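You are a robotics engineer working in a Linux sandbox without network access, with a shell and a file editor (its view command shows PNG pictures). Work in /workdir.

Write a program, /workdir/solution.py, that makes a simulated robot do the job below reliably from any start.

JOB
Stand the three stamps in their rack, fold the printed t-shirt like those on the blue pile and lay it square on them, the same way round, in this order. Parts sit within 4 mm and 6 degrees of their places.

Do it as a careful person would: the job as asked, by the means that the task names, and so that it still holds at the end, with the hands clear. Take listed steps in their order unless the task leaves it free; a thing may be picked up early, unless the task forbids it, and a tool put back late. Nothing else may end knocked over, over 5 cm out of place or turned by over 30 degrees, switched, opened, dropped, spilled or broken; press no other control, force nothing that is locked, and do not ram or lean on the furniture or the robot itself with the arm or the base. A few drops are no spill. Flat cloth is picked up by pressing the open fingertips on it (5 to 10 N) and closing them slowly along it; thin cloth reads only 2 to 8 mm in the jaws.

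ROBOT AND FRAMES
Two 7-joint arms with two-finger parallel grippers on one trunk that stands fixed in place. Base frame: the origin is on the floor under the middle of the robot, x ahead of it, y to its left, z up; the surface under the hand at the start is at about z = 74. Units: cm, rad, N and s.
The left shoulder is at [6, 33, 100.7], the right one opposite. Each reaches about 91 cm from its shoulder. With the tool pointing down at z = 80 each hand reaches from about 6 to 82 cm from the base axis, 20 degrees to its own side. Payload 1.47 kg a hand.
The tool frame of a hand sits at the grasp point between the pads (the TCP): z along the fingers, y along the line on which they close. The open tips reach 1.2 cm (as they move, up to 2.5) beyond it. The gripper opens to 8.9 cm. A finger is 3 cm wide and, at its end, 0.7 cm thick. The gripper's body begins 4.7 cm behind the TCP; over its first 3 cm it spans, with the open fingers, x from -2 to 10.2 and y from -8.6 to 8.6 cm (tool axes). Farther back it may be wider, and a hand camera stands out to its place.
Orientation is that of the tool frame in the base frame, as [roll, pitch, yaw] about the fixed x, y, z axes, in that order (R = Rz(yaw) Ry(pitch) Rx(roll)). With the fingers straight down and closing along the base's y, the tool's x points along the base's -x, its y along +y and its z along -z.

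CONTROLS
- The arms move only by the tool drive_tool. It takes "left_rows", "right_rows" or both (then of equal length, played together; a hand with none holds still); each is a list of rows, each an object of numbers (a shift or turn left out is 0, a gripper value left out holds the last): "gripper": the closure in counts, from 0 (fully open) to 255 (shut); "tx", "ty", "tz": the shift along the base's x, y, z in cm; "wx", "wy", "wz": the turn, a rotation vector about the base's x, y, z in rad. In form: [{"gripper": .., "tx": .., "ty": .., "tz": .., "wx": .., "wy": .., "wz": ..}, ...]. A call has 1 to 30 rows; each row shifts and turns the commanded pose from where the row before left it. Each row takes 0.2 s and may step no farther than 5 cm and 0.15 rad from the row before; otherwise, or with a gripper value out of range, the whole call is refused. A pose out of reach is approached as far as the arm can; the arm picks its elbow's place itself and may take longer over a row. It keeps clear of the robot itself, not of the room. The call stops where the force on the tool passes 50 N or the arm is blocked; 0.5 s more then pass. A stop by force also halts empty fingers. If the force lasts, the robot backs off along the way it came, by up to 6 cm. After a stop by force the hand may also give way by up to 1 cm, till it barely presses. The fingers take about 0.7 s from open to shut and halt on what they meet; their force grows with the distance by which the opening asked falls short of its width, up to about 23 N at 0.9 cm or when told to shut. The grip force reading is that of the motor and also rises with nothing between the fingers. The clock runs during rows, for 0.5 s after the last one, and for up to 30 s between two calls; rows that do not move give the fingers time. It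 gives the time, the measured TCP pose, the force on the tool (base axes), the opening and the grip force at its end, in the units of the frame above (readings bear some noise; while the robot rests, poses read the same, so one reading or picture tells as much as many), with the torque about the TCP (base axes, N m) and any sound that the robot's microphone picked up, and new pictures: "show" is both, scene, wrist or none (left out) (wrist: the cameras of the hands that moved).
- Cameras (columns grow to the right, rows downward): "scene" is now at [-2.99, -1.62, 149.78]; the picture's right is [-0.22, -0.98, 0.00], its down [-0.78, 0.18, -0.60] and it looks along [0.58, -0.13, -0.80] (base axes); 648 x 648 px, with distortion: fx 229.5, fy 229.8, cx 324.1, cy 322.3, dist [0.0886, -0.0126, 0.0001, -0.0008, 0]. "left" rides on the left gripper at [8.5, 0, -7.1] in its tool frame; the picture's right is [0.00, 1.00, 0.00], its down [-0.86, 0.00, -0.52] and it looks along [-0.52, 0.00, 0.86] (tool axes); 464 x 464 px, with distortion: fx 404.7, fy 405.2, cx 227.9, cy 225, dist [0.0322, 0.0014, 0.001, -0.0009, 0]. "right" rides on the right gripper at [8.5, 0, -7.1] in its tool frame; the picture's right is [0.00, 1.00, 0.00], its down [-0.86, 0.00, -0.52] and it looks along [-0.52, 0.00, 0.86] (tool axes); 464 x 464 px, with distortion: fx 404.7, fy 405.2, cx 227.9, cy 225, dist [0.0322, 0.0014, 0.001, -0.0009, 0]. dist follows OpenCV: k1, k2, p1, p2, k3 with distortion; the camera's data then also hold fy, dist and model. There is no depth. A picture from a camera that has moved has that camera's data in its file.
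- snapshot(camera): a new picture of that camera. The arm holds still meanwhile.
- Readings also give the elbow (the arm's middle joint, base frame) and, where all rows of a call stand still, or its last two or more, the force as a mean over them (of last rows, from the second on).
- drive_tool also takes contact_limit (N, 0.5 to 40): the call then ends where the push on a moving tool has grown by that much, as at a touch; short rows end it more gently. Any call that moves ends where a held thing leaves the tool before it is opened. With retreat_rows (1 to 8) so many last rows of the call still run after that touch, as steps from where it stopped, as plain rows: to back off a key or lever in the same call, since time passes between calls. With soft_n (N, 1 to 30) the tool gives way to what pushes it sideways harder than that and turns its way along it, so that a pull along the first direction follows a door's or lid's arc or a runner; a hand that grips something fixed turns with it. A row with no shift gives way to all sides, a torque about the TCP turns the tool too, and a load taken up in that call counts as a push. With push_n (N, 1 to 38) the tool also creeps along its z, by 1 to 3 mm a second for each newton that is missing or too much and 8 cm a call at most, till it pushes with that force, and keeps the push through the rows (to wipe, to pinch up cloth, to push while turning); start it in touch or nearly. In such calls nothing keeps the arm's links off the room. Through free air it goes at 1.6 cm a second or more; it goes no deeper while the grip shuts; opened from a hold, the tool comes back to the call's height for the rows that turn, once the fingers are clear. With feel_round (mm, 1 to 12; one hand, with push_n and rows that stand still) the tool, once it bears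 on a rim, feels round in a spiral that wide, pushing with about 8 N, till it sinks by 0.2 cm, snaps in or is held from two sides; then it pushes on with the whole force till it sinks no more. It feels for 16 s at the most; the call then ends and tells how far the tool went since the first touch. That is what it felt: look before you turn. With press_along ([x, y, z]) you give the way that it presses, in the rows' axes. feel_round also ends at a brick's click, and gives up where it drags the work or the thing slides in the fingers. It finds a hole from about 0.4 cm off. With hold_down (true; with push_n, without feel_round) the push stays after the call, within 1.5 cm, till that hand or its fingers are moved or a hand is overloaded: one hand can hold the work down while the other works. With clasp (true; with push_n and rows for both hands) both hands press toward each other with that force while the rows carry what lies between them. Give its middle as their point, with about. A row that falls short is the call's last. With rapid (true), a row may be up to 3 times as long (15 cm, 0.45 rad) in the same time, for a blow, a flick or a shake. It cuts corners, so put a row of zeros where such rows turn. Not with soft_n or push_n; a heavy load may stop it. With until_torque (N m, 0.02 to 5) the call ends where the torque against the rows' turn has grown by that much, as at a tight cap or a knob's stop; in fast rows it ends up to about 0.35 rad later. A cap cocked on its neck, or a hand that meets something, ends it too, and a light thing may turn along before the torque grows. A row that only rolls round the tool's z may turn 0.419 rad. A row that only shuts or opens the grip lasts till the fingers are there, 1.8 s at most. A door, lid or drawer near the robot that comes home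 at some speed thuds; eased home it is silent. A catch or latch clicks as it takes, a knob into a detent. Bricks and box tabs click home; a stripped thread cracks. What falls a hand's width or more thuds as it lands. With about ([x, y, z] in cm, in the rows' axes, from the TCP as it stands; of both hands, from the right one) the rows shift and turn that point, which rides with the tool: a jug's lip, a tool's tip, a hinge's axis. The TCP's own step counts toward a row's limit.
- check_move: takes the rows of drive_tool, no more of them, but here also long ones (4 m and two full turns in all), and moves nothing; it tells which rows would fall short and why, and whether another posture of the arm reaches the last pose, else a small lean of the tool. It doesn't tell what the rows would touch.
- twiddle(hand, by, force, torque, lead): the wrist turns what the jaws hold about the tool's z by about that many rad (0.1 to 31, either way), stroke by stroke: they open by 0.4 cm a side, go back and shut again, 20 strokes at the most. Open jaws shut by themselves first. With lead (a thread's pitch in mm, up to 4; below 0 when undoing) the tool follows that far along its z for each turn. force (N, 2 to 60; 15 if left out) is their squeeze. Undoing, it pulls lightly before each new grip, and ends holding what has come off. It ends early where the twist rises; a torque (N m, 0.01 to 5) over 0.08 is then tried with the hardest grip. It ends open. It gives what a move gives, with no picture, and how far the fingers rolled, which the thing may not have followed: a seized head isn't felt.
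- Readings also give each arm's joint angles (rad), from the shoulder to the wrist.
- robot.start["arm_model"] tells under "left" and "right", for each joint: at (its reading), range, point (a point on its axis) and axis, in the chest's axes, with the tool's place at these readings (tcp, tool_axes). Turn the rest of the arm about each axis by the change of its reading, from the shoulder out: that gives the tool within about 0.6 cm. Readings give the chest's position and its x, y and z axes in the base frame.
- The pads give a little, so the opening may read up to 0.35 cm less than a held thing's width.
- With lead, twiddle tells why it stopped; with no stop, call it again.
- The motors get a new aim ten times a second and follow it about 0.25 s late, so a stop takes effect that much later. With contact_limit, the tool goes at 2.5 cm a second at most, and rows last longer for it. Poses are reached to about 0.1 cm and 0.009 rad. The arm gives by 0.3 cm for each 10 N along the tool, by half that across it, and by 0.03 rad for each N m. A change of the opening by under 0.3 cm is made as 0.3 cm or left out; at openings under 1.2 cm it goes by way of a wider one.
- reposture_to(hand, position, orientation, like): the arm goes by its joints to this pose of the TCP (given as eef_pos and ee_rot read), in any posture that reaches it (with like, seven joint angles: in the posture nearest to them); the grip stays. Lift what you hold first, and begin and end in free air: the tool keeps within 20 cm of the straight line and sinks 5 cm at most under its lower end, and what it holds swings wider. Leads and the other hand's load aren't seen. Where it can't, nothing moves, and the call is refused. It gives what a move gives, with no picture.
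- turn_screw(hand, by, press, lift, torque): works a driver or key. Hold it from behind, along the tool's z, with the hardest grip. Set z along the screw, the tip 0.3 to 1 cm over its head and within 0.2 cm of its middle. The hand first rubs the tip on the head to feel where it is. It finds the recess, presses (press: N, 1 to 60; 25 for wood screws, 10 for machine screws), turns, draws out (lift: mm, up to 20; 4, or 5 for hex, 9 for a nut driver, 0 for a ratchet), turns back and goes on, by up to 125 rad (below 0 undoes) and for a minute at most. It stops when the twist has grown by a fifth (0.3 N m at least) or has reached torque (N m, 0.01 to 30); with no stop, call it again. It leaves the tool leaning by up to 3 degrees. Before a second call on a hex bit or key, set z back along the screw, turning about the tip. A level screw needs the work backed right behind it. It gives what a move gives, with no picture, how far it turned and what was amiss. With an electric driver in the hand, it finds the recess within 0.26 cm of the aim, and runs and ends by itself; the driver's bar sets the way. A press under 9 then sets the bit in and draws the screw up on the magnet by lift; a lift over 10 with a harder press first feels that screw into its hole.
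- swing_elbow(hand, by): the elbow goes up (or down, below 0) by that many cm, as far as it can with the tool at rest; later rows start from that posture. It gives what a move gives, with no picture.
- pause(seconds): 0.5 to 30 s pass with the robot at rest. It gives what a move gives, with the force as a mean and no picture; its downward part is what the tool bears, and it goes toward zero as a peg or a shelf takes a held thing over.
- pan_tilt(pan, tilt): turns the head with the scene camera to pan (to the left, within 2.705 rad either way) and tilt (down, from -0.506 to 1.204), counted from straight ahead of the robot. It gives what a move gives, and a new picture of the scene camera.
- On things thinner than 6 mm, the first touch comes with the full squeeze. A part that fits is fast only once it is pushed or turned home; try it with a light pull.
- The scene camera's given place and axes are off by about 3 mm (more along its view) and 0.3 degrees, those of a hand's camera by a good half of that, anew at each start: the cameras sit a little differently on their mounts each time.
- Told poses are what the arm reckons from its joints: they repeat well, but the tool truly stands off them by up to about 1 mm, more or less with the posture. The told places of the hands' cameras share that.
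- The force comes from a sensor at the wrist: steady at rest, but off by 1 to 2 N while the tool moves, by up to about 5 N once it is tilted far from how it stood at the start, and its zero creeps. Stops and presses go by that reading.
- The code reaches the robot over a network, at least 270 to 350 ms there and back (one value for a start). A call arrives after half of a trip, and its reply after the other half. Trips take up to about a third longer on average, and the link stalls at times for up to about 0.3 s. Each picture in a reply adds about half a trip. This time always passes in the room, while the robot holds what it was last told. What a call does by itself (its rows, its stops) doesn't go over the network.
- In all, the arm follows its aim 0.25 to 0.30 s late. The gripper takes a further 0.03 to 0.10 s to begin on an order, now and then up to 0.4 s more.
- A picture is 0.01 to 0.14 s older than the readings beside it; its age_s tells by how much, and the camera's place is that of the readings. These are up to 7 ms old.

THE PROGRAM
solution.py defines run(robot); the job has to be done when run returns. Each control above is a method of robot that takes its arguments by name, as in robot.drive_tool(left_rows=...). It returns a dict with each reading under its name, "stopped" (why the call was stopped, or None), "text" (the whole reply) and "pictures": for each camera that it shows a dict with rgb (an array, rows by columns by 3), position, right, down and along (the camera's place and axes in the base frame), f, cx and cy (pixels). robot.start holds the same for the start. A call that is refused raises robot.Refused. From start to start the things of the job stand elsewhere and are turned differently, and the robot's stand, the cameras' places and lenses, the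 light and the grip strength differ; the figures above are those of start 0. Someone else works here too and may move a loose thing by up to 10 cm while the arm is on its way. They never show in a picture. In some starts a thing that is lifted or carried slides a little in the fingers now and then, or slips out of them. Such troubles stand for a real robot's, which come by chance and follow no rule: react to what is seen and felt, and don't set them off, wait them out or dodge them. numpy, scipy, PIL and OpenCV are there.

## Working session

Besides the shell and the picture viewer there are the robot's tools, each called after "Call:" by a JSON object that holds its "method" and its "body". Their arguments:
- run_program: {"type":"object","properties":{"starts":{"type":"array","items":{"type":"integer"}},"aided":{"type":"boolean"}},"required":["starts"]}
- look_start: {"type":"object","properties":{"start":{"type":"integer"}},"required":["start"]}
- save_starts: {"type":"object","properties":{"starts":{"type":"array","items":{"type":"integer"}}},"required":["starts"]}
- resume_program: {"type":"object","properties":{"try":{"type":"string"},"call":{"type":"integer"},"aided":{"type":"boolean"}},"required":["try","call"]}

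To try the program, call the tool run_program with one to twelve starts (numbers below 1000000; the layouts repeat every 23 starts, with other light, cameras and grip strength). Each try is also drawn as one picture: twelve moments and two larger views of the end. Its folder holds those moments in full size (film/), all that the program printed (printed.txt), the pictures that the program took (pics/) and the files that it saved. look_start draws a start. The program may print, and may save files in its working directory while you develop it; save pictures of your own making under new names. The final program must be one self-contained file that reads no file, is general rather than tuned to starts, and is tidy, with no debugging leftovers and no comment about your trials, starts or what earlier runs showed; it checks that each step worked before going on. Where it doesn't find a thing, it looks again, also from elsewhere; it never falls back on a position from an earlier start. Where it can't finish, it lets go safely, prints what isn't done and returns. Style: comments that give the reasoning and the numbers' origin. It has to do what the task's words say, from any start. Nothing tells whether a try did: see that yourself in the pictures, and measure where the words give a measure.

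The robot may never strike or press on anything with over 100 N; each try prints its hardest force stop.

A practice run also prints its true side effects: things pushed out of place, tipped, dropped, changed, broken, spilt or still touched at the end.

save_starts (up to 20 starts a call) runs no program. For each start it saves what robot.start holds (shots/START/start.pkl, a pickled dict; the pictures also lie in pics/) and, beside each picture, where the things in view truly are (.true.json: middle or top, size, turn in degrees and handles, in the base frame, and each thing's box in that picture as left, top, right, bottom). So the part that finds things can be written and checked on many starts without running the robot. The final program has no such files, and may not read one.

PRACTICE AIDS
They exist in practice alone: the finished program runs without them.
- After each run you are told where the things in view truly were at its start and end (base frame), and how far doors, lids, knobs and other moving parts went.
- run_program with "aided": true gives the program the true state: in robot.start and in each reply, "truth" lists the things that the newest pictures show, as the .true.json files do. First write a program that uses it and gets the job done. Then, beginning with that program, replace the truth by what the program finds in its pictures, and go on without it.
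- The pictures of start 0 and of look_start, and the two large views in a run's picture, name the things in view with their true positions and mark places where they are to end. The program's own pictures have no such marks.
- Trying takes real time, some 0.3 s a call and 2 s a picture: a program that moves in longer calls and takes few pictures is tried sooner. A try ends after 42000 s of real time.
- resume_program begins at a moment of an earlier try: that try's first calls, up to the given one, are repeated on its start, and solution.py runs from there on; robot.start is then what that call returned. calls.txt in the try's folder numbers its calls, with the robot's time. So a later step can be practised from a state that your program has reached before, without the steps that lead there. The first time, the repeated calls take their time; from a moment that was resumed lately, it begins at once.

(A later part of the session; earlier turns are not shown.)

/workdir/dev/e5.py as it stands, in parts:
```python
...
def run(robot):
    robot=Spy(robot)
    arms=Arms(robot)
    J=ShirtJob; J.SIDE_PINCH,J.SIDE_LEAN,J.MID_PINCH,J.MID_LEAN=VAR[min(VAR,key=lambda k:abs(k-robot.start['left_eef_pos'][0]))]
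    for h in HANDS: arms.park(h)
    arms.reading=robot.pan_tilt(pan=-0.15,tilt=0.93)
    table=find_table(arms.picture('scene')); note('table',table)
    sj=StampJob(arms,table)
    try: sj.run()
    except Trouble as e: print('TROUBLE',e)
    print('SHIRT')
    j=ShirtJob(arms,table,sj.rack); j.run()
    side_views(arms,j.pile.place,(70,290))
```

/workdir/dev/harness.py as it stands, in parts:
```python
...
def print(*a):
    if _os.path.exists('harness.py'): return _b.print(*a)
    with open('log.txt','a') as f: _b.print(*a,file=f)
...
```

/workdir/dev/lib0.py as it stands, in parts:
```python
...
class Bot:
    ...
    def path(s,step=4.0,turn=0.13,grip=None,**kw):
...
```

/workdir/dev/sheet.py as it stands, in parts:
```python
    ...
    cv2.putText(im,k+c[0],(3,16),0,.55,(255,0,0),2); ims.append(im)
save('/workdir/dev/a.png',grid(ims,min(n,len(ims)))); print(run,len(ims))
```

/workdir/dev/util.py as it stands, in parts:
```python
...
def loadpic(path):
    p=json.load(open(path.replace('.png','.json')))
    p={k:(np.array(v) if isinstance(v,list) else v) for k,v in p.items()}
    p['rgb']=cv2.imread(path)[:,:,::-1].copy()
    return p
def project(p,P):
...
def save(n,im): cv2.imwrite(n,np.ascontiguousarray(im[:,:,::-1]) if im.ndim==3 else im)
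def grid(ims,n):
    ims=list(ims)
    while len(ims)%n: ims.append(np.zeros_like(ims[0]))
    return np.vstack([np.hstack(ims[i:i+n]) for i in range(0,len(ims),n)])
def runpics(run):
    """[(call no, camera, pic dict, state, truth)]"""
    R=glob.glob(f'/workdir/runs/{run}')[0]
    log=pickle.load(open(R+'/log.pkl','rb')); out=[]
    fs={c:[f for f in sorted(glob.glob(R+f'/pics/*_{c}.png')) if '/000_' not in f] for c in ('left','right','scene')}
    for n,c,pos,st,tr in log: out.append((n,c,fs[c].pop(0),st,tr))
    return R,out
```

Call:
{"method": "run_program", "body": {"starts": [0,13,14,1,11,8,2,3,5,7,9,10], "aided": true}}

```text
start 0: the program ran to its end; ended at 326 s after 120 calls; force stops 0; side effects: none; picture: runs/009_start0/film.png
truly, at the start (base frame, cm): stamp rack middle [57.5, 13.5, 75.0], turned 180.0 degrees; carved stamp middle [41.9, 6.9, 76.3], turned 143.0 degrees; carved stamp middle [48.8, 26.9, 76.3], turned -168.0 degrees; carved stamp middle [47.8, 16.4, 76.3], turned 112.0 degrees; printed t-shirt middle [60.1, -20.0, 74.2], its own corners (two of the hem, then the upper outer ends) [[37.0, -3.3, 74.2], [37.0, -36.6, 74.2], [71.6, -45.2, 74.3], [71.6, 5.2, 74.3]], the middle of its top edge [80.4, -20.0, 74.2], 100% lying open
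truly, at the end (base frame, cm): stamp rack middle [62.5, 17.3, 75.0], turned -136.0 degrees; carved stamp middle [66.8, 13.0, 77.3], turned -136.0 degrees; carved stamp middle [58.3, 21.7, 77.3], turned -136.0 degrees; carved stamp middle [62.5, 17.3, 77.3], turned -136.0 degrees; printed t-shirt middle [55.6, -59.1, 80.2], its own corners (two of the hem, then the upper outer ends) [[57.6, -57.8, 79.0], [58.1, -65.8, 78.3], [66.5, -59.4, 76.7], [67.2, -56.4, 77.4]], the middle of its top edge [64.6, -57.5, 79.6], 26% lying open; folded blue t-shirt middle [54.7, -59.0, 77.1], turned -92.0 degrees; folded blue t-shirt middle [55.7, -60.0, 75.0], turned -94.0 degrees

start 13: the program ran to its end; ended at 308 s after 117 calls; force stops 0; side effects: none; picture: runs/009_start13/film.png
truly, at the start (base frame, cm): stamp rack middle [67.7, 10.6, 75.0], turned -88.0 degrees; carved stamp middle [59.9, 20.1, 76.3], turned -46.0 degrees; carved stamp middle [45.5, -6.5, 76.3], turned 19.0 degrees; carved stamp middle [58.3, -0.7, 76.3], turned -76.0 degrees; printed t-shirt middle [60.1, -30.0, 74.2], its own corners (two of the hem, then the upper outer ends) [[37.0, -13.3, 74.2], [37.0, -46.6, 74.2], [71.6, -55.2, 74.3], [71.6, -4.8, 74.3]], the middle of its top edge [80.4, -30.0, 74.2], 100% lying open
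truly, at the end (base frame, cm): stamp rack middle [67.3, 10.8, 75.0], turned -88.0 degrees; carved stamp middle [73.5, 10.9, 77.3], turned -89.0 degrees; carved stamp middle [61.1, 10.6, 77.3], turned 92.0 degrees; carved stamp middle [67.4, 10.7, 77.3], turned -88.0 degrees; printed t-shirt middle [53.9, -69.9, 80.1], its own corners (two of the hem, then the upper outer ends) [[52.8, -64.5, 78.3], [56.4, -70.6, 78.3], [63.2, -63.9, 74.9], [59.5, -58.7, 74.3]], the middle of its top edge [61.0, -66.7, 79.0], 23% lying open; folded blue t-shirt middle [52.3, -71.2, 77.1], turned -63.0 degrees; folded blue t-shirt middle [53.6, -71.8, 75.0], turned -65.0 degrees

start 14: the program ran to its end; ended at 328 s after 118 calls; force stops 0; side effects: none; picture: runs/009_start14/film.png
truly, at the start (base frame, cm): stamp rack middle [62.9, 20.0, 75.0], turned 112.0 degrees; carved stamp middle [47.5, 8.0, 76.3], turned -3.0 degrees; carved stamp middle [64.9, -4.1, 76.3], turned 113.0 degrees; carved stamp middle [54.3, -3.6, 76.3], turned 10.0 degrees; printed t-shirt middle [70.1, -30.0, 74.2], its own corners (two of the hem, then the upper outer ends) [[47.0, -13.3, 74.2], [47.0, -46.6, 74.2], [81.6, -55.2, 74.3], [81.6, -4.8, 74.3]], the middle of its top edge [90.4, -30.0, 74.2], 100% lying open
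truly, at the end (base frame, cm): stamp rack middle [62.2, 20.0, 75.0], turned 112.0 degrees; carved stamp middle [62.3, 20.0, 77.3], turned -68.0 degrees; carved stamp middle [68.0, 22.2, 77.3], turned 112.0 degrees; carved stamp middle [56.5, 17.7, 77.3], turned 112.0 degrees; printed t-shirt middle [61.2, -67.3, 80.3], its own corners (two of the hem, then the upper outer ends) [[64.7, -62.1, 78.3], [64.6, -73.0, 78.3], [72.3, -68.9, 77.1], [69.5, -58.0, 74.1]], the middle of its top edge [70.0, -72.8, 80.2], 22% lying open; folded blue t-shirt middle [59.5, -67.7, 77.1], turned -85.0 degrees; folded blue t-shirt middle [60.9, -68.1, 75.0], turned -87.0 degrees

start 1: the program ran to its end; ended at 349 s after 130 calls; force stops 0; side effects: none; picture: runs/009_start1/film.png
truly, at the start (base frame, cm): stamp rack middle [43.0, 39.3, 75.0], turned 146.0 degrees; carved stamp middle [45.3, 7.9, 76.3], turned -146.0 degrees; carved stamp middle [48.5, 17.3, 76.3], turned -104.0 degrees; carved stamp middle [62.3, 16.2, 76.3], turned -65.0 degrees; printed t-shirt middle [55.1, -15.0, 74.2], its own corners (two of the hem, then the upper outer ends) [[32.0, 1.7, 74.2], [32.0, -31.6, 74.2], [66.6, -40.2, 74.3], [66.6, 10.2, 74.3]], the middle of its top edge [75.4, -15.0, 74.2], 100% lying open
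truly, at the end (base frame, cm): stamp rack middle [42.6, 39.5, 75.0], turned 145.0 degrees; carved stamp middle [39.2, 34.5, 77.3], turned -33.0 degrees; carved stamp middle [42.7, 39.5, 77.3], turned -34.0 degrees; carved stamp middle [46.2, 44.7, 77.3], turned -35.0 degrees; printed t-shirt middle [54.5, -53.6, 79.9], its own corners (two of the hem, then the upper outer ends) [[55.3, -52.3, 78.3], [58.3, -60.3, 78.3], [60.9, -52.0, 78.2], [62.3, -44.4, 74.1]], the middle of its top edge [63.7, -54.8, 80.1], 26% lying open; folded blue t-shirt middle [52.0, -52.9, 77.1], turned -94.0 degrees; folded blue t-shirt middle [53.0, -54.1, 75.0], turned -96.0 degrees

start 11: the program ran to its end; ended at 340 s after 122 calls; force stops 0; side effects: none; picture: runs/009_start11/film.png
truly, at the start (base frame, cm): stamp rack middle [74.0, 19.0, 75.0], turned 53.0 degrees; carved stamp middle [49.0, -3.5, 76.3], turned -133.0 degrees; carved stamp middle [57.9, 0.8, 76.3], turned 102.0 degrees; carved stamp middle [68.4, -9.0, 76.3], turned 162.0 degrees; printed t-shirt middle [70.1, -30.0, 74.2], its own corners (two of the hem, then the upper outer ends) [[47.0, -13.3, 74.2], [47.0, -46.6, 74.2], [81.6, -55.2, 74.3], [81.6, -4.8, 74.3]], the middle of its top edge [90.4, -30.0, 74.2], 100% lying open
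truly, at the end (base frame, cm): stamp rack middle [73.6, 19.3, 75.0], turned 54.0 degrees; carved stamp middle [78.6, 15.6, 77.3], turned -127.0 degrees; carved stamp middle [73.5, 19.2, 77.3], turned 53.0 degrees; carved stamp middle [68.6, 23.0, 77.3], turned -126.0 degrees; printed t-shirt middle [70.5, -68.7, 80.5], its own corners (two of the hem, then the upper outer ends) [[76.1, -62.4, 78.3], [73.6, -73.9, 78.3], [80.6, -71.4, 78.3], [81.9, -61.9, 74.9]], the middle of its top edge [77.0, -70.0, 79.9], 21% lying open; folded blue t-shirt middle [70.0, -69.1, 77.1], turned -95.0 degrees; folded blue t-shirt middle [71.0, -70.4, 75.0], turned -98.0 degrees

start 8: the program ran to its end; ended at 312 s after 128 calls; force stops 0; side effects: none; picture: runs/009_start8/film.png
truly, at the start (base frame, cm): stamp rack middle [45.6, 27.4, 75.0], turned -86.0 degrees; carved stamp middle [43.1, 6.3, 76.3], turned 58.0 degrees; carved stamp middle [40.4, 15.7, 76.3], turned -69.0 degrees; carved stamp middle [60.0, 15.8, 76.3], turned 151.0 degrees; printed t-shirt middle [55.1, -20.0, 74.2], its own corners (two of the hem, then the upper outer ends) [[32.0, -3.3, 74.2], [32.0, -36.6, 74.2], [66.6, -45.2, 74.3], [66.6, 5.2, 74.3]], the middle of its top edge [75.4, -20.0, 74.2], 100% lying open
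truly, at the end (base frame, cm): stamp rack middle [45.1, 27.6, 75.0], turned -86.0 degrees; carved stamp middle [39.0, 27.1, 77.3], turned 94.0 degrees; carved stamp middle [45.2, 27.7, 77.3], turned -86.0 degrees; carved stamp middle [51.3, 28.1, 77.3], turned 93.0 degrees; printed t-shirt middle [44.3, -55.0, 80.6], its own corners (two of the hem, then the upper outer ends) [[45.8, -53.2, 78.6], [44.3, -54.0, 78.3], [55.5, -55.2, 79.2], [51.0, -52.0, 78.9]], the middle of its top edge [51.1, -54.9, 80.3], 20% lying open; folded blue t-shirt middle [46.9, -54.8, 77.1], turned -91.0 degrees; folded blue t-shirt middle [47.9, -55.7, 75.0], turned -93.0 degrees

start 2: the program ran to its end; ended at 334 s after 120 calls; force stops 0; side effects: none; picture: runs/009_start2/film.png
truly, at the start (base frame, cm): stamp rack middle [73.5, 23.8, 75.0], turned -161.0 degrees; carved stamp middle [58.0, 36.3, 76.3], turned -142.0 degrees; carved stamp middle [43.6, 17.3, 76.3], turned -40.0 degrees; carved stamp middle [63.2, 20.9, 76.3], turned 4.0 degrees; printed t-shirt middle [65.1, -15.0, 74.2], its own corners (two of the hem, then the upper outer ends) [[42.0, 1.7, 74.2], [42.0, -31.6, 74.2], [76.6, -40.2, 74.3], [76.6, 10.2, 74.3]], the middle of its top edge [85.4, -15.0, 74.2], 100% lying open; folded blue t-shirt middle [56.2, -48.6, 77.1], turned -95.0 degrees
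truly, at the end (base frame, cm): stamp rack middle [73.0, 23.9, 75.0], turned -160.0 degrees; carved stamp middle [71.0, 29.8, 77.3], turned -160.0 degrees; carved stamp middle [75.2, 18.1, 77.3], turned 21.0 degrees; carved stamp middle [73.1, 23.9, 77.3], turned 20.0 degrees; printed t-shirt middle [61.8, -46.5, 79.8], its own corners (two of the hem, then the upper outer ends) [[57.5, -37.9, 78.4], [63.0, -40.8, 80.7], [68.3, -48.0, 77.7], [68.7, -40.6, 74.8]], the middle of its top edge [69.9, -54.2, 74.5], 28% lying open; folded blue t-shirt middle [56.2, -48.6, 77.1], turned -95.0 degrees; folded blue t-shirt middle [57.2, -49.9, 75.0], turned -98.0 degrees

start 3: the program ran to its end; ended at 386 s after 138 calls; force stops 0; side effects: none; picture: runs/009_start3/film.png
truly, at the start (base frame, cm): stamp rack middle [66.5, 21.9, 75.0], turned -172.0 degrees; carved stamp middle [53.7, 10.3, 76.3], turned 59.0 degrees; carved stamp middle [51.5, 27.2, 76.3], turned 165.0 degrees; carved stamp middle [43.0, 14.1, 76.3], turned -87.0 degrees; printed t-shirt middle [65.1, -15.0, 74.2], its own corners (two of the hem, then the upper outer ends) [[42.0, 1.7, 74.2], [42.0, -31.6, 74.2], [76.6, -40.2, 74.3], [76.6, 10.2, 74.3]], the middle of its top edge [85.4, -15.0, 74.2], 100% lying open
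truly, at the end (base frame, cm): stamp rack middle [66.1, 22.1, 75.0], turned -172.0 degrees; carved stamp middle [67.0, 16.0, 77.3], turned 9.0 degrees; carved stamp middle [66.1, 22.0, 77.3], turned -172.0 degrees; carved stamp middle [65.2, 28.2, 77.3], turned 8.0 degrees; printed t-shirt middle [66.1, -54.4, 80.2], its own corners (two of the hem, then the upper outer ends) [[67.5, -50.2, 78.3], [67.6, -57.2, 78.3], [74.3, -56.0, 78.3], [71.4, -46.5, 78.3]], the middle of its top edge [75.9, -54.5, 79.5], 23% lying open; folded blue t-shirt middle [63.3, -53.8, 77.1], turned -92.0 degrees; folded blue t-shirt middle [64.4, -54.9, 75.0], turned -95.0 degrees

start 5: the program crashed; ended at 312 s after 114 calls; force stops 0; side effects: none; picture: runs/009_start5/film.png
truly, at the start (base frame, cm): stamp rack middle [73.0, 28.8, 75.0], turned 97.0 degrees; carved stamp middle [49.8, 31.0, 76.3], turned -42.0 degrees; carved stamp middle [47.8, 14.5, 76.3], turned -64.0 degrees; carved stamp middle [58.1, 35.7, 76.3], turned -4.0 degrees; printed t-shirt middle [65.1, -10.0, 74.2], its own corners (two of the hem, then the upper outer ends) [[42.0, 6.7, 74.2], [42.0, -26.6, 74.2], [76.6, -35.2, 74.3], [76.6, 15.2, 74.3]], the middle of its top edge [85.4, -10.0, 74.2], 100% lying open
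truly, at the end (base frame, cm): stamp rack middle [72.6, 29.0, 75.0], turned 96.0 degrees; carved stamp middle [72.7, 29.0, 77.3], turned -83.0 degrees; carved stamp middle [66.5, 28.3, 77.3], turned -84.0 degrees; carved stamp middle [78.8, 29.7, 77.3], turned -84.0 degrees; printed t-shirt middle [55.6, -43.7, 80.4], its own corners (two of the hem, then the upper outer ends) [[53.0, -37.0, 78.3], [57.3, -47.4, 78.4], [63.5, -38.7, 78.2], [64.2, -41.9, 79.7]], the middle of its top edge [68.2, -41.0, 78.6], 23% lying open; folded blue t-shirt middle [56.0, -43.9, 77.1], turned -99.0 degrees; folded blue t-shirt middle [56.8, -45.4, 75.0], turned -102.0 degrees
Traceback (most recent call last):
  File "solution.py", line 1149, in run
    j=ShirtJob(arms,table,sj.rack); j.run()
                                    ~~~~~^^
  File "solution.py", line 929, in run
    self.lay_on_pile()
    ~~~~~~~~~~~~~~~~^^
  File "solution.py", line 1093, in lay_on_pile
    self.measure(pile.place._replace(z=pile.place.z + 2), 42, 180)
    ~~~~~~~~~~~~^^^^^^^^^^^^^^^^^^^^^^^^^^^^^^^^^^^^^^^^^^^^^^^^^^
  File "solution.py", line 947, in measure
    shirt = min(shirts, key=lambda shirt: np.linalg.norm(shirt.place.pos - place.pos))
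ValueError: min() iterable argument is empty

start 7: the program ran to its end; ended at 329 s after 117 calls; force stops 0; side effects: none; picture: runs/009_start7/film.png
truly, at the start (base frame, cm): stamp rack middle [54.9, 11.7, 75.0], turned -85.0 degrees; carved stamp middle [38.0, 11.6, 76.3], turned -103.0 degrees; carved stamp middle [40.2, -4.3, 76.3], turned 2.0 degrees; carved stamp middle [51.1, -10.3, 76.3], turned -4.0 degrees; printed t-shirt middle [60.1, -30.0, 74.2], its own corners (two of the hem, then the upper outer ends) [[37.0, -13.3, 74.2], [37.0, -46.6, 74.2], [71.6, -55.2, 74.3], [71.6, -4.8, 74.3]], the middle of its top edge [80.4, -30.0, 74.2], 100% lying open
truly, at the end (base frame, cm): stamp rack middle [54.4, 12.2, 75.0], turned -85.0 degrees; carved stamp middle [60.6, 12.6, 77.3], turned -85.0 degrees; carved stamp middle [48.3, 11.6, 77.3], turned 95.0 degrees; carved stamp middle [54.5, 12.1, 77.3], turned 95.0 degrees; printed t-shirt middle [53.3, -65.4, 80.0], its own corners (two of the hem, then the upper outer ends) [[57.8, -61.0, 78.3], [50.3, -70.4, 78.6], [66.4, -66.5, 78.6], [61.9, -61.1, 78.2]], the middle of its top edge [63.2, -69.5, 79.2], 25% lying open; folded blue t-shirt middle [54.0, -66.6, 77.1], turned -101.0 degrees; folded blue t-shirt middle [54.8, -67.9, 75.0], turned -104.0 degrees

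start 9: the program ran to its end; ended at 327 s after 118 calls; force stops 0; side effects: none; picture: runs/009_start9/film.png
truly, at the start (base frame, cm): stamp rack middle [62.5, 24.0, 75.0], turned 95.0 degrees; carved stamp middle [47.7, 0.7, 76.3], turned -170.0 degrees; carved stamp middle [70.3, 9.9, 76.3], turned -106.0 degrees; carved stamp middle [46.3, 25.6, 76.3], turned -16.0 degrees; printed t-shirt middle [65.1, -20.0, 74.2], its own corners (two of the hem, then the upper outer ends) [[42.0, -3.3, 74.2], [42.0, -36.6, 74.2], [76.6, -45.2, 74.3], [76.6, 5.2, 74.3]], the middle of its top edge [85.4, -20.0, 74.2], 100% lying open
truly, at the end (base frame, cm): stamp rack middle [61.8, 24.2, 75.0], turned 95.0 degrees; carved stamp middle [55.8, 23.6, 77.3], turned -85.0 degrees; carved stamp middle [68.1, 24.8, 77.3], turned -85.0 degrees; carved stamp middle [61.9, 24.2, 77.3], turned -84.0 degrees; printed t-shirt middle [56.3, -56.5, 79.9], its own corners (two of the hem, then the upper outer ends) [[56.5, -53.3, 78.3], [59.1, -60.2, 78.3], [63.9, -57.8, 78.2], [62.5, -45.1, 75.8]], the middle of its top edge [63.8, -53.1, 79.0], 25% lying open; folded blue t-shirt middle [54.4, -56.4, 77.1], turned -77.0 degrees; folded blue t-shirt middle [55.7, -56.3, 75.0], turned -80.0 degrees

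start 10: the program ran to its end; ended at 337 s after 120 calls; force stops 0; side effects: none; picture: runs/009_start10/film.png
truly, at the start (base frame, cm): stamp rack middle [59.4, 32.5, 75.0], turned 93.0 degrees; carved stamp middle [55.1, 8.2, 76.3], turned -180.0 degrees; carved stamp middle [63.7, 22.2, 76.3], turned -40.0 degrees; carved stamp middle [44.8, 16.0, 76.3], turned -17.0 degrees; printed t-shirt middle [60.1, -15.0, 74.2], its own corners (two of the hem, then the upper outer ends) [[37.0, 1.7, 74.2], [37.0, -31.6, 74.2], [71.6, -40.2, 74.3], [71.6, 10.2, 74.3]], the middle of its top edge [80.4, -15.0, 74.2], 100% lying open
truly, at the end (base frame, cm): stamp rack middle [59.0, 32.6, 75.0], turned 90.0 degrees; carved stamp middle [52.8, 32.6, 77.3], turned -89.0 degrees; carved stamp middle [65.2, 32.7, 77.3], turned -89.0 degrees; carved stamp middle [59.0, 32.6, 77.3], turned 91.0 degrees; printed t-shirt middle [52.0, -52.6, 80.4], its own corners (two of the hem, then the upper outer ends) [[52.0, -55.5, 78.3], [58.0, -60.1, 78.3], [59.8, -51.1, 78.3], [61.5, -44.6, 74.1]], the middle of its top edge [59.6, -51.3, 80.2], 23% lying open; folded blue t-shirt middle [50.3, -52.8, 77.1], turned -85.0 degrees; folded blue t-shirt middle [51.6, -53.3, 75.0], turned -88.0 degrees
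```

```bash
cd /workdir/dev; for s in 0 13 14 1 11 8 2 3 5 7 9 10; do echo $s $(grep -E '# (down|grip|slid)' ../runs/009_start$s/log.txt | awk '{print $2=="grip"? "|g"$4"/"$6 : $3}') $(grep '^@.*\[' ../runs/009_start$s/log.txt | tail -1 | cut -c1-18); done; cat > sh2.py <<'EOF'
# usage: sh2.py run-number starts(comma) cams from-index to-index(after SHIRT mark) size ncols
import sys,os,re
from util import *
rn=sys.argv[1]; starts=sys.argv[2].split(','); cams=sys.argv[3]; sel=sys.argv[4]; S=int(sys.argv[5]); nc=int(sys.argv[6])
if starts==['all']: starts=[os.path.basename(r).split('start')[1] for r in sorted(glob.glob(f'/workdir/runs/{rn}_start*'))]
ims=[]
for s in starts:
    R,L=runpics(f'{rn}_start{s}')
    txt=open(R+'/log.txt').read()
    n0=int(re.findall(r'@(\d+)',txt.split('SHIRT')[1])[0]) if 'SHIRT' in txt else 0
    L=[l for l in L if l[0]>=n0 and l[1][0] in cams]
    idx=list(range(len(L)))
    idx=eval(f'idx[{sel}]') if ':' in sel else [i for i in map(int,sel.split(','))]
    for i in idx:
        try: n,c,f,st,tr=L[i]
        except IndexError: ims.append(np.zeros((S,S,3),np.uint8)); continue
        p=loadpic(f); im=p['rgb']
        if c=='scene':
            t=np.array(st['right_eef_pos']); l=np.array(st['left_eef_pos'])
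            if l[2]<100 and abs(l[2]-t[2])<1: t=(t+l)/2
            u,v=project(p,np.array([[t[0],t[1],(t[2]+74)/2]]))[0].astype(int); h=75
            im=im[max(0,v-h):v+h,max(0,u-h):u+h]
        im=cv2.resize(im,(S,S),interpolation=cv2.INTER_AREA if im.shape[0]>S else cv2.INTER_CUBIC)
        im=(255*(im/255.)**0.75).astype(np.uint8)
        cv2.putText(im,f'{s}:{i}{c[0]}@{n}',(3,16),0,.5,(255,0,0),2); ims.append(im)
save('/workdir/dev/a.png',grid(ims,min(nc,len(ims)))); print(len(ims))
EOF
python3 sh2.py 009 11 slr : 230 8
```

```text
0 |g0.0/0.0 0.0 1.0 0.0 -0.01 |g0.0/0.0 0.0 -0.02 |g180.0/0.0 0.0 -0.01 @119 [325|1943] re
13 |g90.0/-12.0 0.0 0.02 |g90.0/0.0 0.0 -0.03 |g90.0/0.0 0.0 0.04 @115 [308|2056] re
14 |g90.0/0.0 0.0 0.01 |g0.0/0.0 0.0 -0.02 |g90.0/0.0 0.0 0.02 @116 [327|2231] re
1 |g90.0/0.0 0.0 0.01 |g90.0/0.0 |g90.0/0.0 0.0 0.02 |g90.0/0.0 0.0 -0.01 @129 [348|1963] re
11 |g90.0/-22.0 0.0 -0.03 0.0 -0.03 |g90.0/0.0 0.0 -0.02 0.0 -0.03 |g0.0/-22.0 0.0 0.02 @120 [340|2052] re
8 |g0.0/0.0 0.0 0.01 |g90.0/0.0 0.0 -0.01 |g90.0/0.0 0.0 -0.0 @127 [312|1862] re
2 |g0.0/-12.0 0.0 0.0 0.0 -0.01 |g180.0/0.0 0.0 -0.02 |g180.0/0.0 0.0 -0.02 @119 [333|1779] re
3 |g90.0/0.0 0.0 -0.06 0.0 -0.03 |g0.0/0.0 0.0 -0.03 |g0.0/0.0 0.0 -0.09 0.0 -0.06 |g0.0/0.0 0.0 -0.02 @137 [385|2010] re
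5 |g90.0/-12.0 0.0 0.02 |g90.0/0.0 0.0 -0.0 |g90.0/0.0 0.0 -0.01 @113 [311|1843] re
7 |g90.0/0.0 0.0 -0.01 |g270.0/0.0 0.0 0.01 |g90.0/0.0 0.0 -0.02 @116 [328|2048] re
9 |g90.0/0.0 0.0 0.24 |g0.0/0.0 0.0 -0.02 |g90.0/0.0 0.0 0.01 @117 [326|2102] re
10 |g90.0/0.0 0.0 0.01 0.0 0.03 |g270.0/0.0 0.0 0.04 |g90.0/0.0 0.0 0.01 @119 [336|1942] re
43
```

View /workdir/dev/a.png

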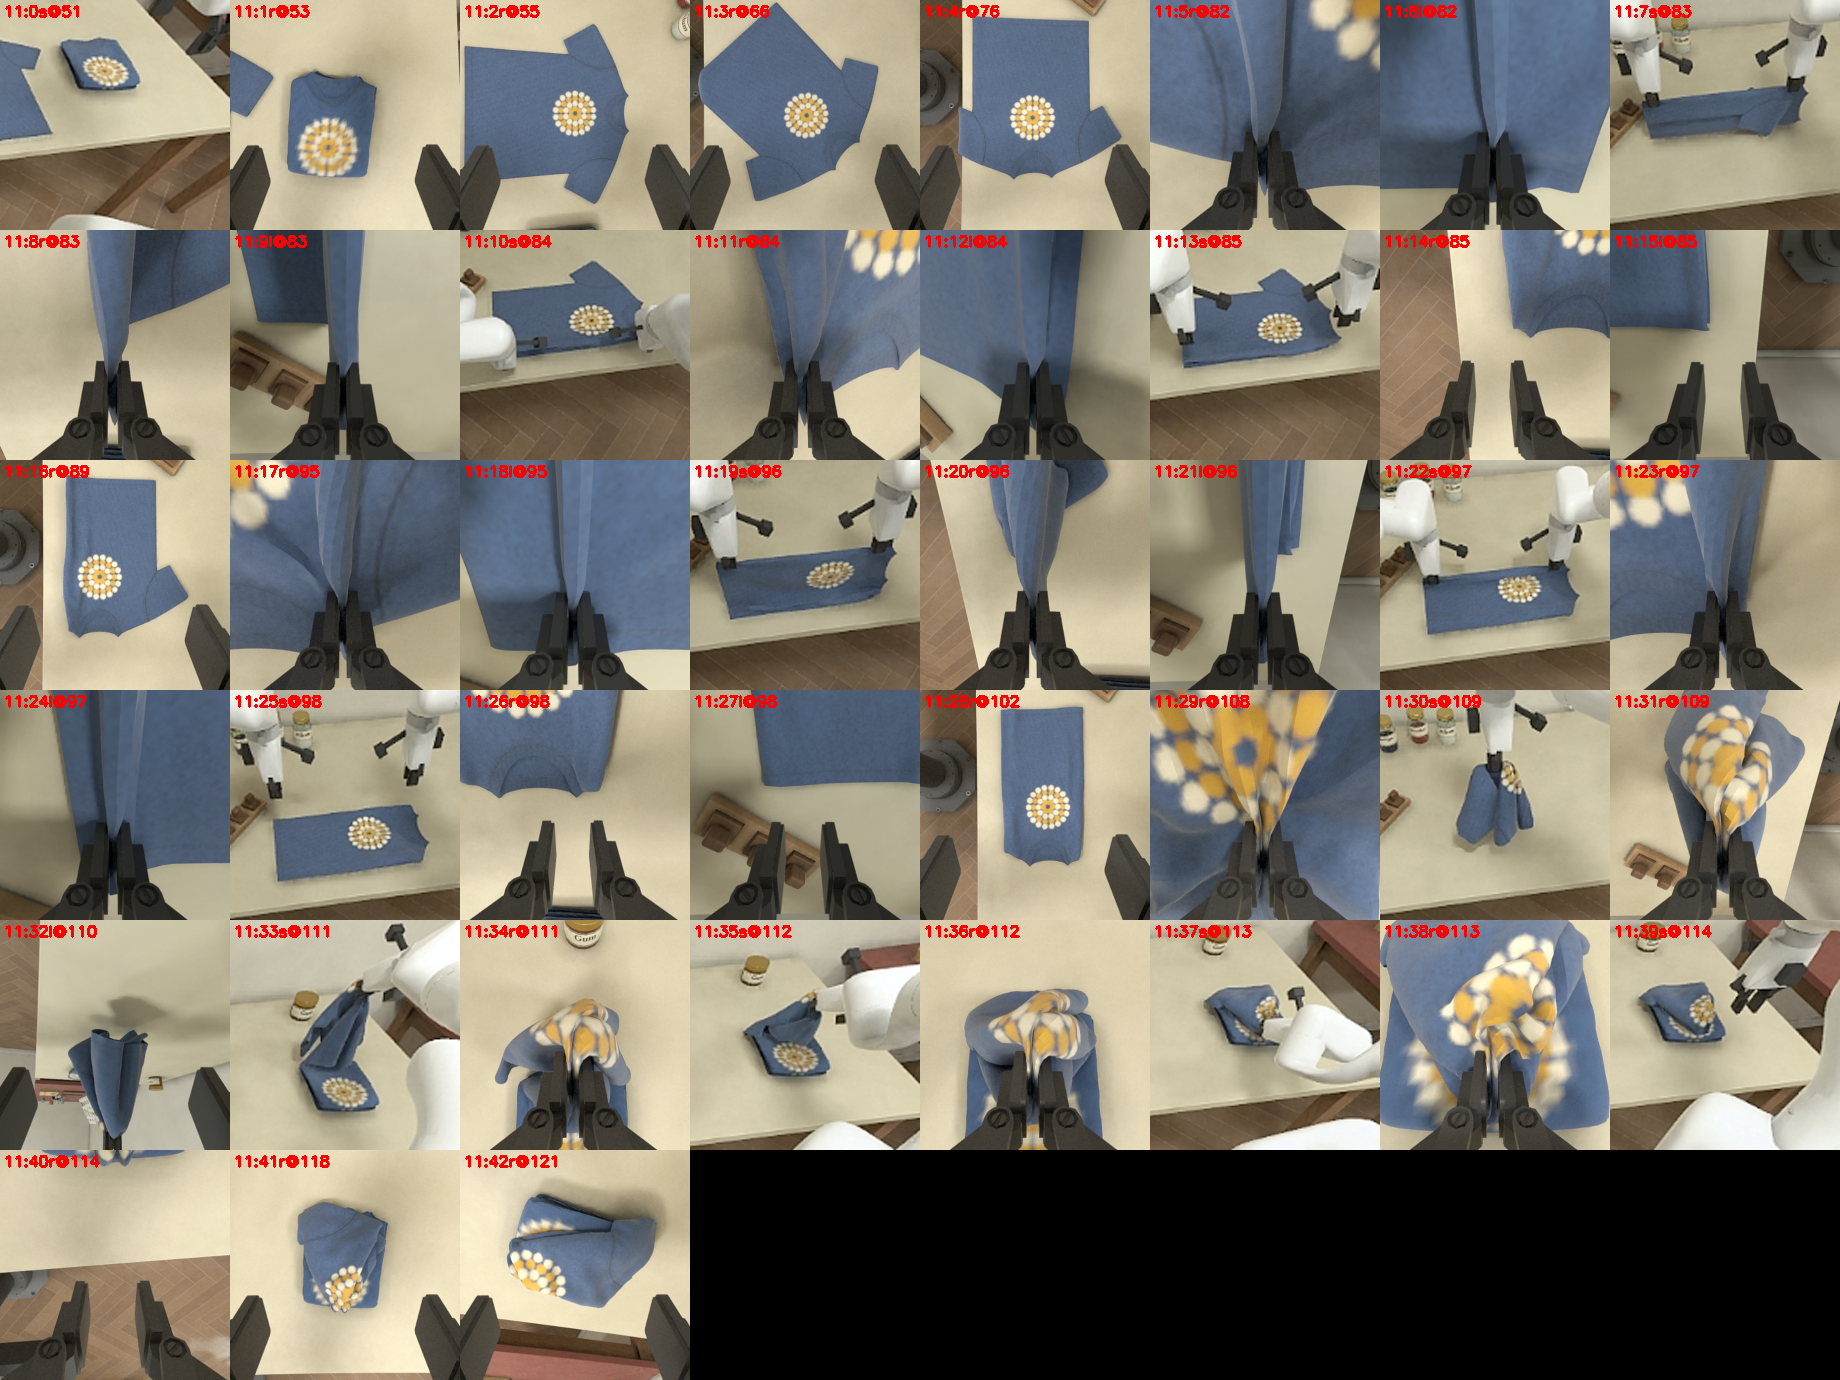

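```bash
cd /workdir/dev && python3 sh2.py 009 all slr 4,16,28,41 230 8; for s in 0 1 10 11 13 14 2 3 5 7 8 9; do echo $s; grep '# shirt' ../runs/009_start$s/log.txt | sed -n '1p;5,6p' | cut -c1-220; done
```

```text
48
0
   # shirt [49.98, -58.73, 78.1, -2.75] 353.36 [[-5.72, -9.08], [15.77, 8.94]] 1.0 [[-8.4, 7.82], [-8.69, 8.54], [-8.97, 8.92]]
   # shirt [56.95, -17.4, 74.8, -88.5] 1101.28 [[-28.28, -10.49], [16.07, 25.26]] 1.0 [[-9.87, 9.81], [-10.3, 13.88], [-10.36, 15.32], [-10.46, 24.91], [-9.84, 12.86]]
   # shirt [58.09, -17.73, 74.8, -87.75] 921.25 [[-28.33, -10.84], [16.05, 12.11]] 1.0 [[-9.89, 9.83], [-10.61, 11.76], [-10.8, 12.08], [-10.69, 11.35], [-10.18, 10.37]]
1
   # shirt [47.19, -52.25, 78.1, -3.75] 357.61 [[-5.74, -9.39], [15.8, 8.81]] 1.0 [[-8.47, 7.91], [-8.83, 8.6], [-9.3, 8.79]]
   # shirt [51.82, -17.07, 74.8, -89.25] 1190.0 [[-27.87, -10.49], [16.18, 25.26]] 1.0 [[-9.68, 15.83], [-10.31, 16.04], [-10.43, 16.08], [-10.39, 24.78], [-9.16, 15.52]]
   # shirt [54.02, -16.91, 74.8, -89.5] 912.22 [[-28.28, -11.9], [16.04, 10.15]] 1.0 [[-11.67, 10.01], [-11.75, 9.92], [-11.67, 9.68], [-11.59, 9.92], [-10.15, 9.69]]
10
   # shirt [45.4, -52.96, 78.1, 3.75] 356.22 [[-5.78, -9.2], [15.82, 8.99]] 1.0 [[-8.42, 7.96], [-8.77, 8.64], [-9.11, 8.96]]
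   # shirt [57.3, -17.62, 74.8, -86.0] 1166.08 [[-27.34, -10.99], [16.18, 25.48]] 1.0 [[-8.84, 15.42], [-10.55, 15.74], [-10.5, 15.96], [-10.86, 25.45], [-10.72, 13.36]]
   # shirt [59.51, -17.66, 74.8, -87.25] 894.94 [[-28.22, -12.08], [16.31, 10.51]] 1.0 [[-11.48, 8.75], [-11.8, 9.57], [-11.9, 9.67], [-11.88, 9.19], [-12.08, 9.97]]
11
   # shirt [65.14, -68.52, 78.1, -4.75] 346.08 [[-5.73, -9.11], [15.58, 8.75]] 1.0 [[-8.33, 7.93], [-8.67, 8.42], [-9.02, 8.75]]
   # shirt [58.06, -18.17, 74.8, -90.0] 1149.19 [[-27.85, -9.84], [16.31, 24.99]] 1.0 [[-9.17, 15.83], [-9.01, 15.83], [-9.34, 15.99], [-9.84, 24.66], [-8.67, 15.33]]
   # shirt [62.42, -18.13, 74.8, -89.25] 935.33 [[-27.56, -12.79], [16.13, 10.0]] 1.0 [[-12.54, 9.81], [-12.67, 10.0], [-12.79, 9.89], [-12.25, 9.43], [-12.35, 8.82]]
13
   # shirt [48.17, -73.25, 78.1, 27.0] 352.14 [[-5.72, -9.25], [15.63, 8.88]] 1.0 [[-8.45, 7.95], [-8.81, 8.56], [-9.24, 8.87]]
   # shirt [55.62, -28.59, 74.8, -86.75] 1215.36 [[-27.96, -10.97], [16.14, 25.31]] 1.0 [[-10.24, 15.68], [-10.81, 15.78], [-10.82, 16.08], [-10.88, 25.0], [-10.65, 15.42]]
   # shirt [57.86, -28.35, 74.8, -86.25] 940.08 [[-28.48, -12.33], [16.11, 10.95]] 1.0 [[-11.75, 9.51], [-11.74, 9.86], [-11.83, 10.78], [-11.98, 10.79], [-12.33, 10.6]]
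14
   # shirt [54.86, -67.88, 78.1, 4.75] 352.69 [[-5.71, -9.28], [15.62, 8.92]] 1.0 [[-8.4, 7.99], [-8.73, 8.56], [-9.06, 8.9]]
   # shirt [57.39, -17.51, 74.8, -88.5] 1217.31 [[-28.04, -11.02], [16.34, 25.06]] 1.0 [[-10.16, 16.21], [-10.92, 16.28], [-10.99, 16.21], [-10.75, 24.27], [-10.46, 15.91]]
   # shirt [60.16, -17.48, 74.8, -87.75] 905.39 [[-28.21, -12.41], [16.08, 9.62]] 1.0 [[-12.02, 9.19], [-12.25, 9.12], [-12.41, 9.45], [-12.14, 9.22], [-11.96, 8.24]]
2
   # shirt [51.27, -48.01, 78.1, -5.75] 358.81 [[-5.76, -9.13], [15.86, 9.03]] 1.0 [[-8.5, 7.99], [-8.81, 8.62], [-9.08, 9.03]]
   # shirt [55.71, -19.2, 74.8, -89.5] 1185.53 [[-27.9, -10.51], [15.97, 25.01]] 1.0 [[-9.57, 16.27], [-10.49, 16.35], [-10.41, 16.43], [-10.16, 25.01], [-10.23, 13.44]]
   # shirt [58.2, -18.98, 74.8, -89.0] 914.08 [[-27.68, -11.72], [16.29, 10.4]] 1.0 [[-11.41, 9.76], [-11.59, 10.26], [-11.58, 9.94], [-11.42, 9.76], [-11.56, 10.29]]
3
   # shirt [58.57, -53.55, 78.1, -3.25] 352.86 [[-5.7, -9.1], [15.77, 8.92]] 1.0 [[-8.4, 8.01], [-8.75, 8.63], [-9.0, 8.91]]
   # shirt [57.11, -16.6, 74.8, -89.75] 1101.14 [[-29.08, -11.1], [16.37, 25.23]] 1.0 [[-9.66, 9.51], [-10.54, 13.13], [-11.08, 19.75], [-10.62, 22.71], [-9.82, 11.85]]
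   # shirt [59.95, -16.16, 74.8, -89.75] 966.89 [[-29.2, -13.15], [16.75, 10.76]] 1.0 [[-12.57, 10.27], [-12.95, 10.56], [-13.15, 10.68], [-12.36, 9.97], [-11.73, 8.94]]
5
   # shirt [51.21, -43.0, 78.1, -9.75] 353.19 [[-5.72, -9.1], [15.76, 8.9]] 1.0 [[-8.41, 7.86], [-8.7, 8.58], [-9.02, 8.9]]
   # shirt [59.16, -16.98, 74.8, -86.5] 1200.47 [[-27.39, -10.69], [16.28, 25.29]] 1.0 [[-10.58, 16.51], [-10.35, 16.4], [-10.55, 16.34], [-10.66, 24.54], [-10.18, 15.92]]
   # shirt [69.41, -17.0, 74.8, -87.25] 882.25 [[-26.37, -20.85], [16.66, 6.46]] 1.0 [[-17.35, -11.17], [-20.17, 5.03], [-20.77, 4.93], [-20.41, 3.16], [-19.59, 1.61]]
7
   # shirt [49.04, -65.7, 78.1, -12.0] 352.58 [[-5.69, -9.24], [15.71, 8.87]] 1.0 [[-8.43, 7.86], [-8.76, 8.57], [-9.18, 8.87]]
   # shirt [56.6, -24.57, 74.8, -89.25] 1192.89 [[-27.65, -11.03], [16.15, 25.25]] 1.0 [[-8.86, 15.98], [-10.33, 16.02], [-10.78, 16.07], [-10.91, 24.6], [-10.17, 15.67]]
   # shirt [58.62, -24.6, 74.8, -90.25] 943.22 [[-28.23, -12.24], [16.16, 11.09]] 1.0 [[-10.32, 10.52], [-11.61, 10.89], [-12.24, 10.93], [-11.86, 10.97], [-11.49, 9.51]]
8
   # shirt [42.2, -54.84, 78.1, -1.75] 358.19 [[-5.73, -9.18], [15.86, 8.99]] 1.0 [[-8.52, 7.99], [-8.8, 8.57], [-9.05, 8.98]]
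   # shirt [55.39, -16.59, 74.4, -87.25] 1398.08 [[-24.65, -25.97], [15.43, 24.35]] 1.0 [[-22.61, 17.14], [-22.79, 23.73], [-11.65, 14.04]]
   # shirt [45.6, -18.89, 74.8, -79.75] 1082.56 [[-23.4, -3.06], [14.32, 29.88]] 1.0 [[-2.84, 26.44], [-2.7, 28.37], [-1.18, 27.26]]
9
   # shirt [49.64, -57.64, 78.1, 11.75] 349.11 [[-5.72, -9.05], [15.53, 9.01]] 1.0 [[-8.46, 7.79], [-8.72, 8.58], [-9.01, 9.01]]
   # shirt [57.34, -17.26, 74.8, -89.5] 1127.47 [[-27.47, -9.46], [16.14, 24.61]] 1.0 [[-9.45, 16.22], [-8.88, 16.3], [-8.95, 16.05], [-9.04, 23.79], [-9.28, 15.73]]
   # shirt [61.46, -17.32, 74.8, -88.75] 883.36 [[-27.64, -12.37], [15.88, 9.54]] 1.0 [[-12.1, 9.42], [-11.82, 9.2], [-11.85, 8.68], [-12.06, 9.29], [-12.05, 9.45]]
```

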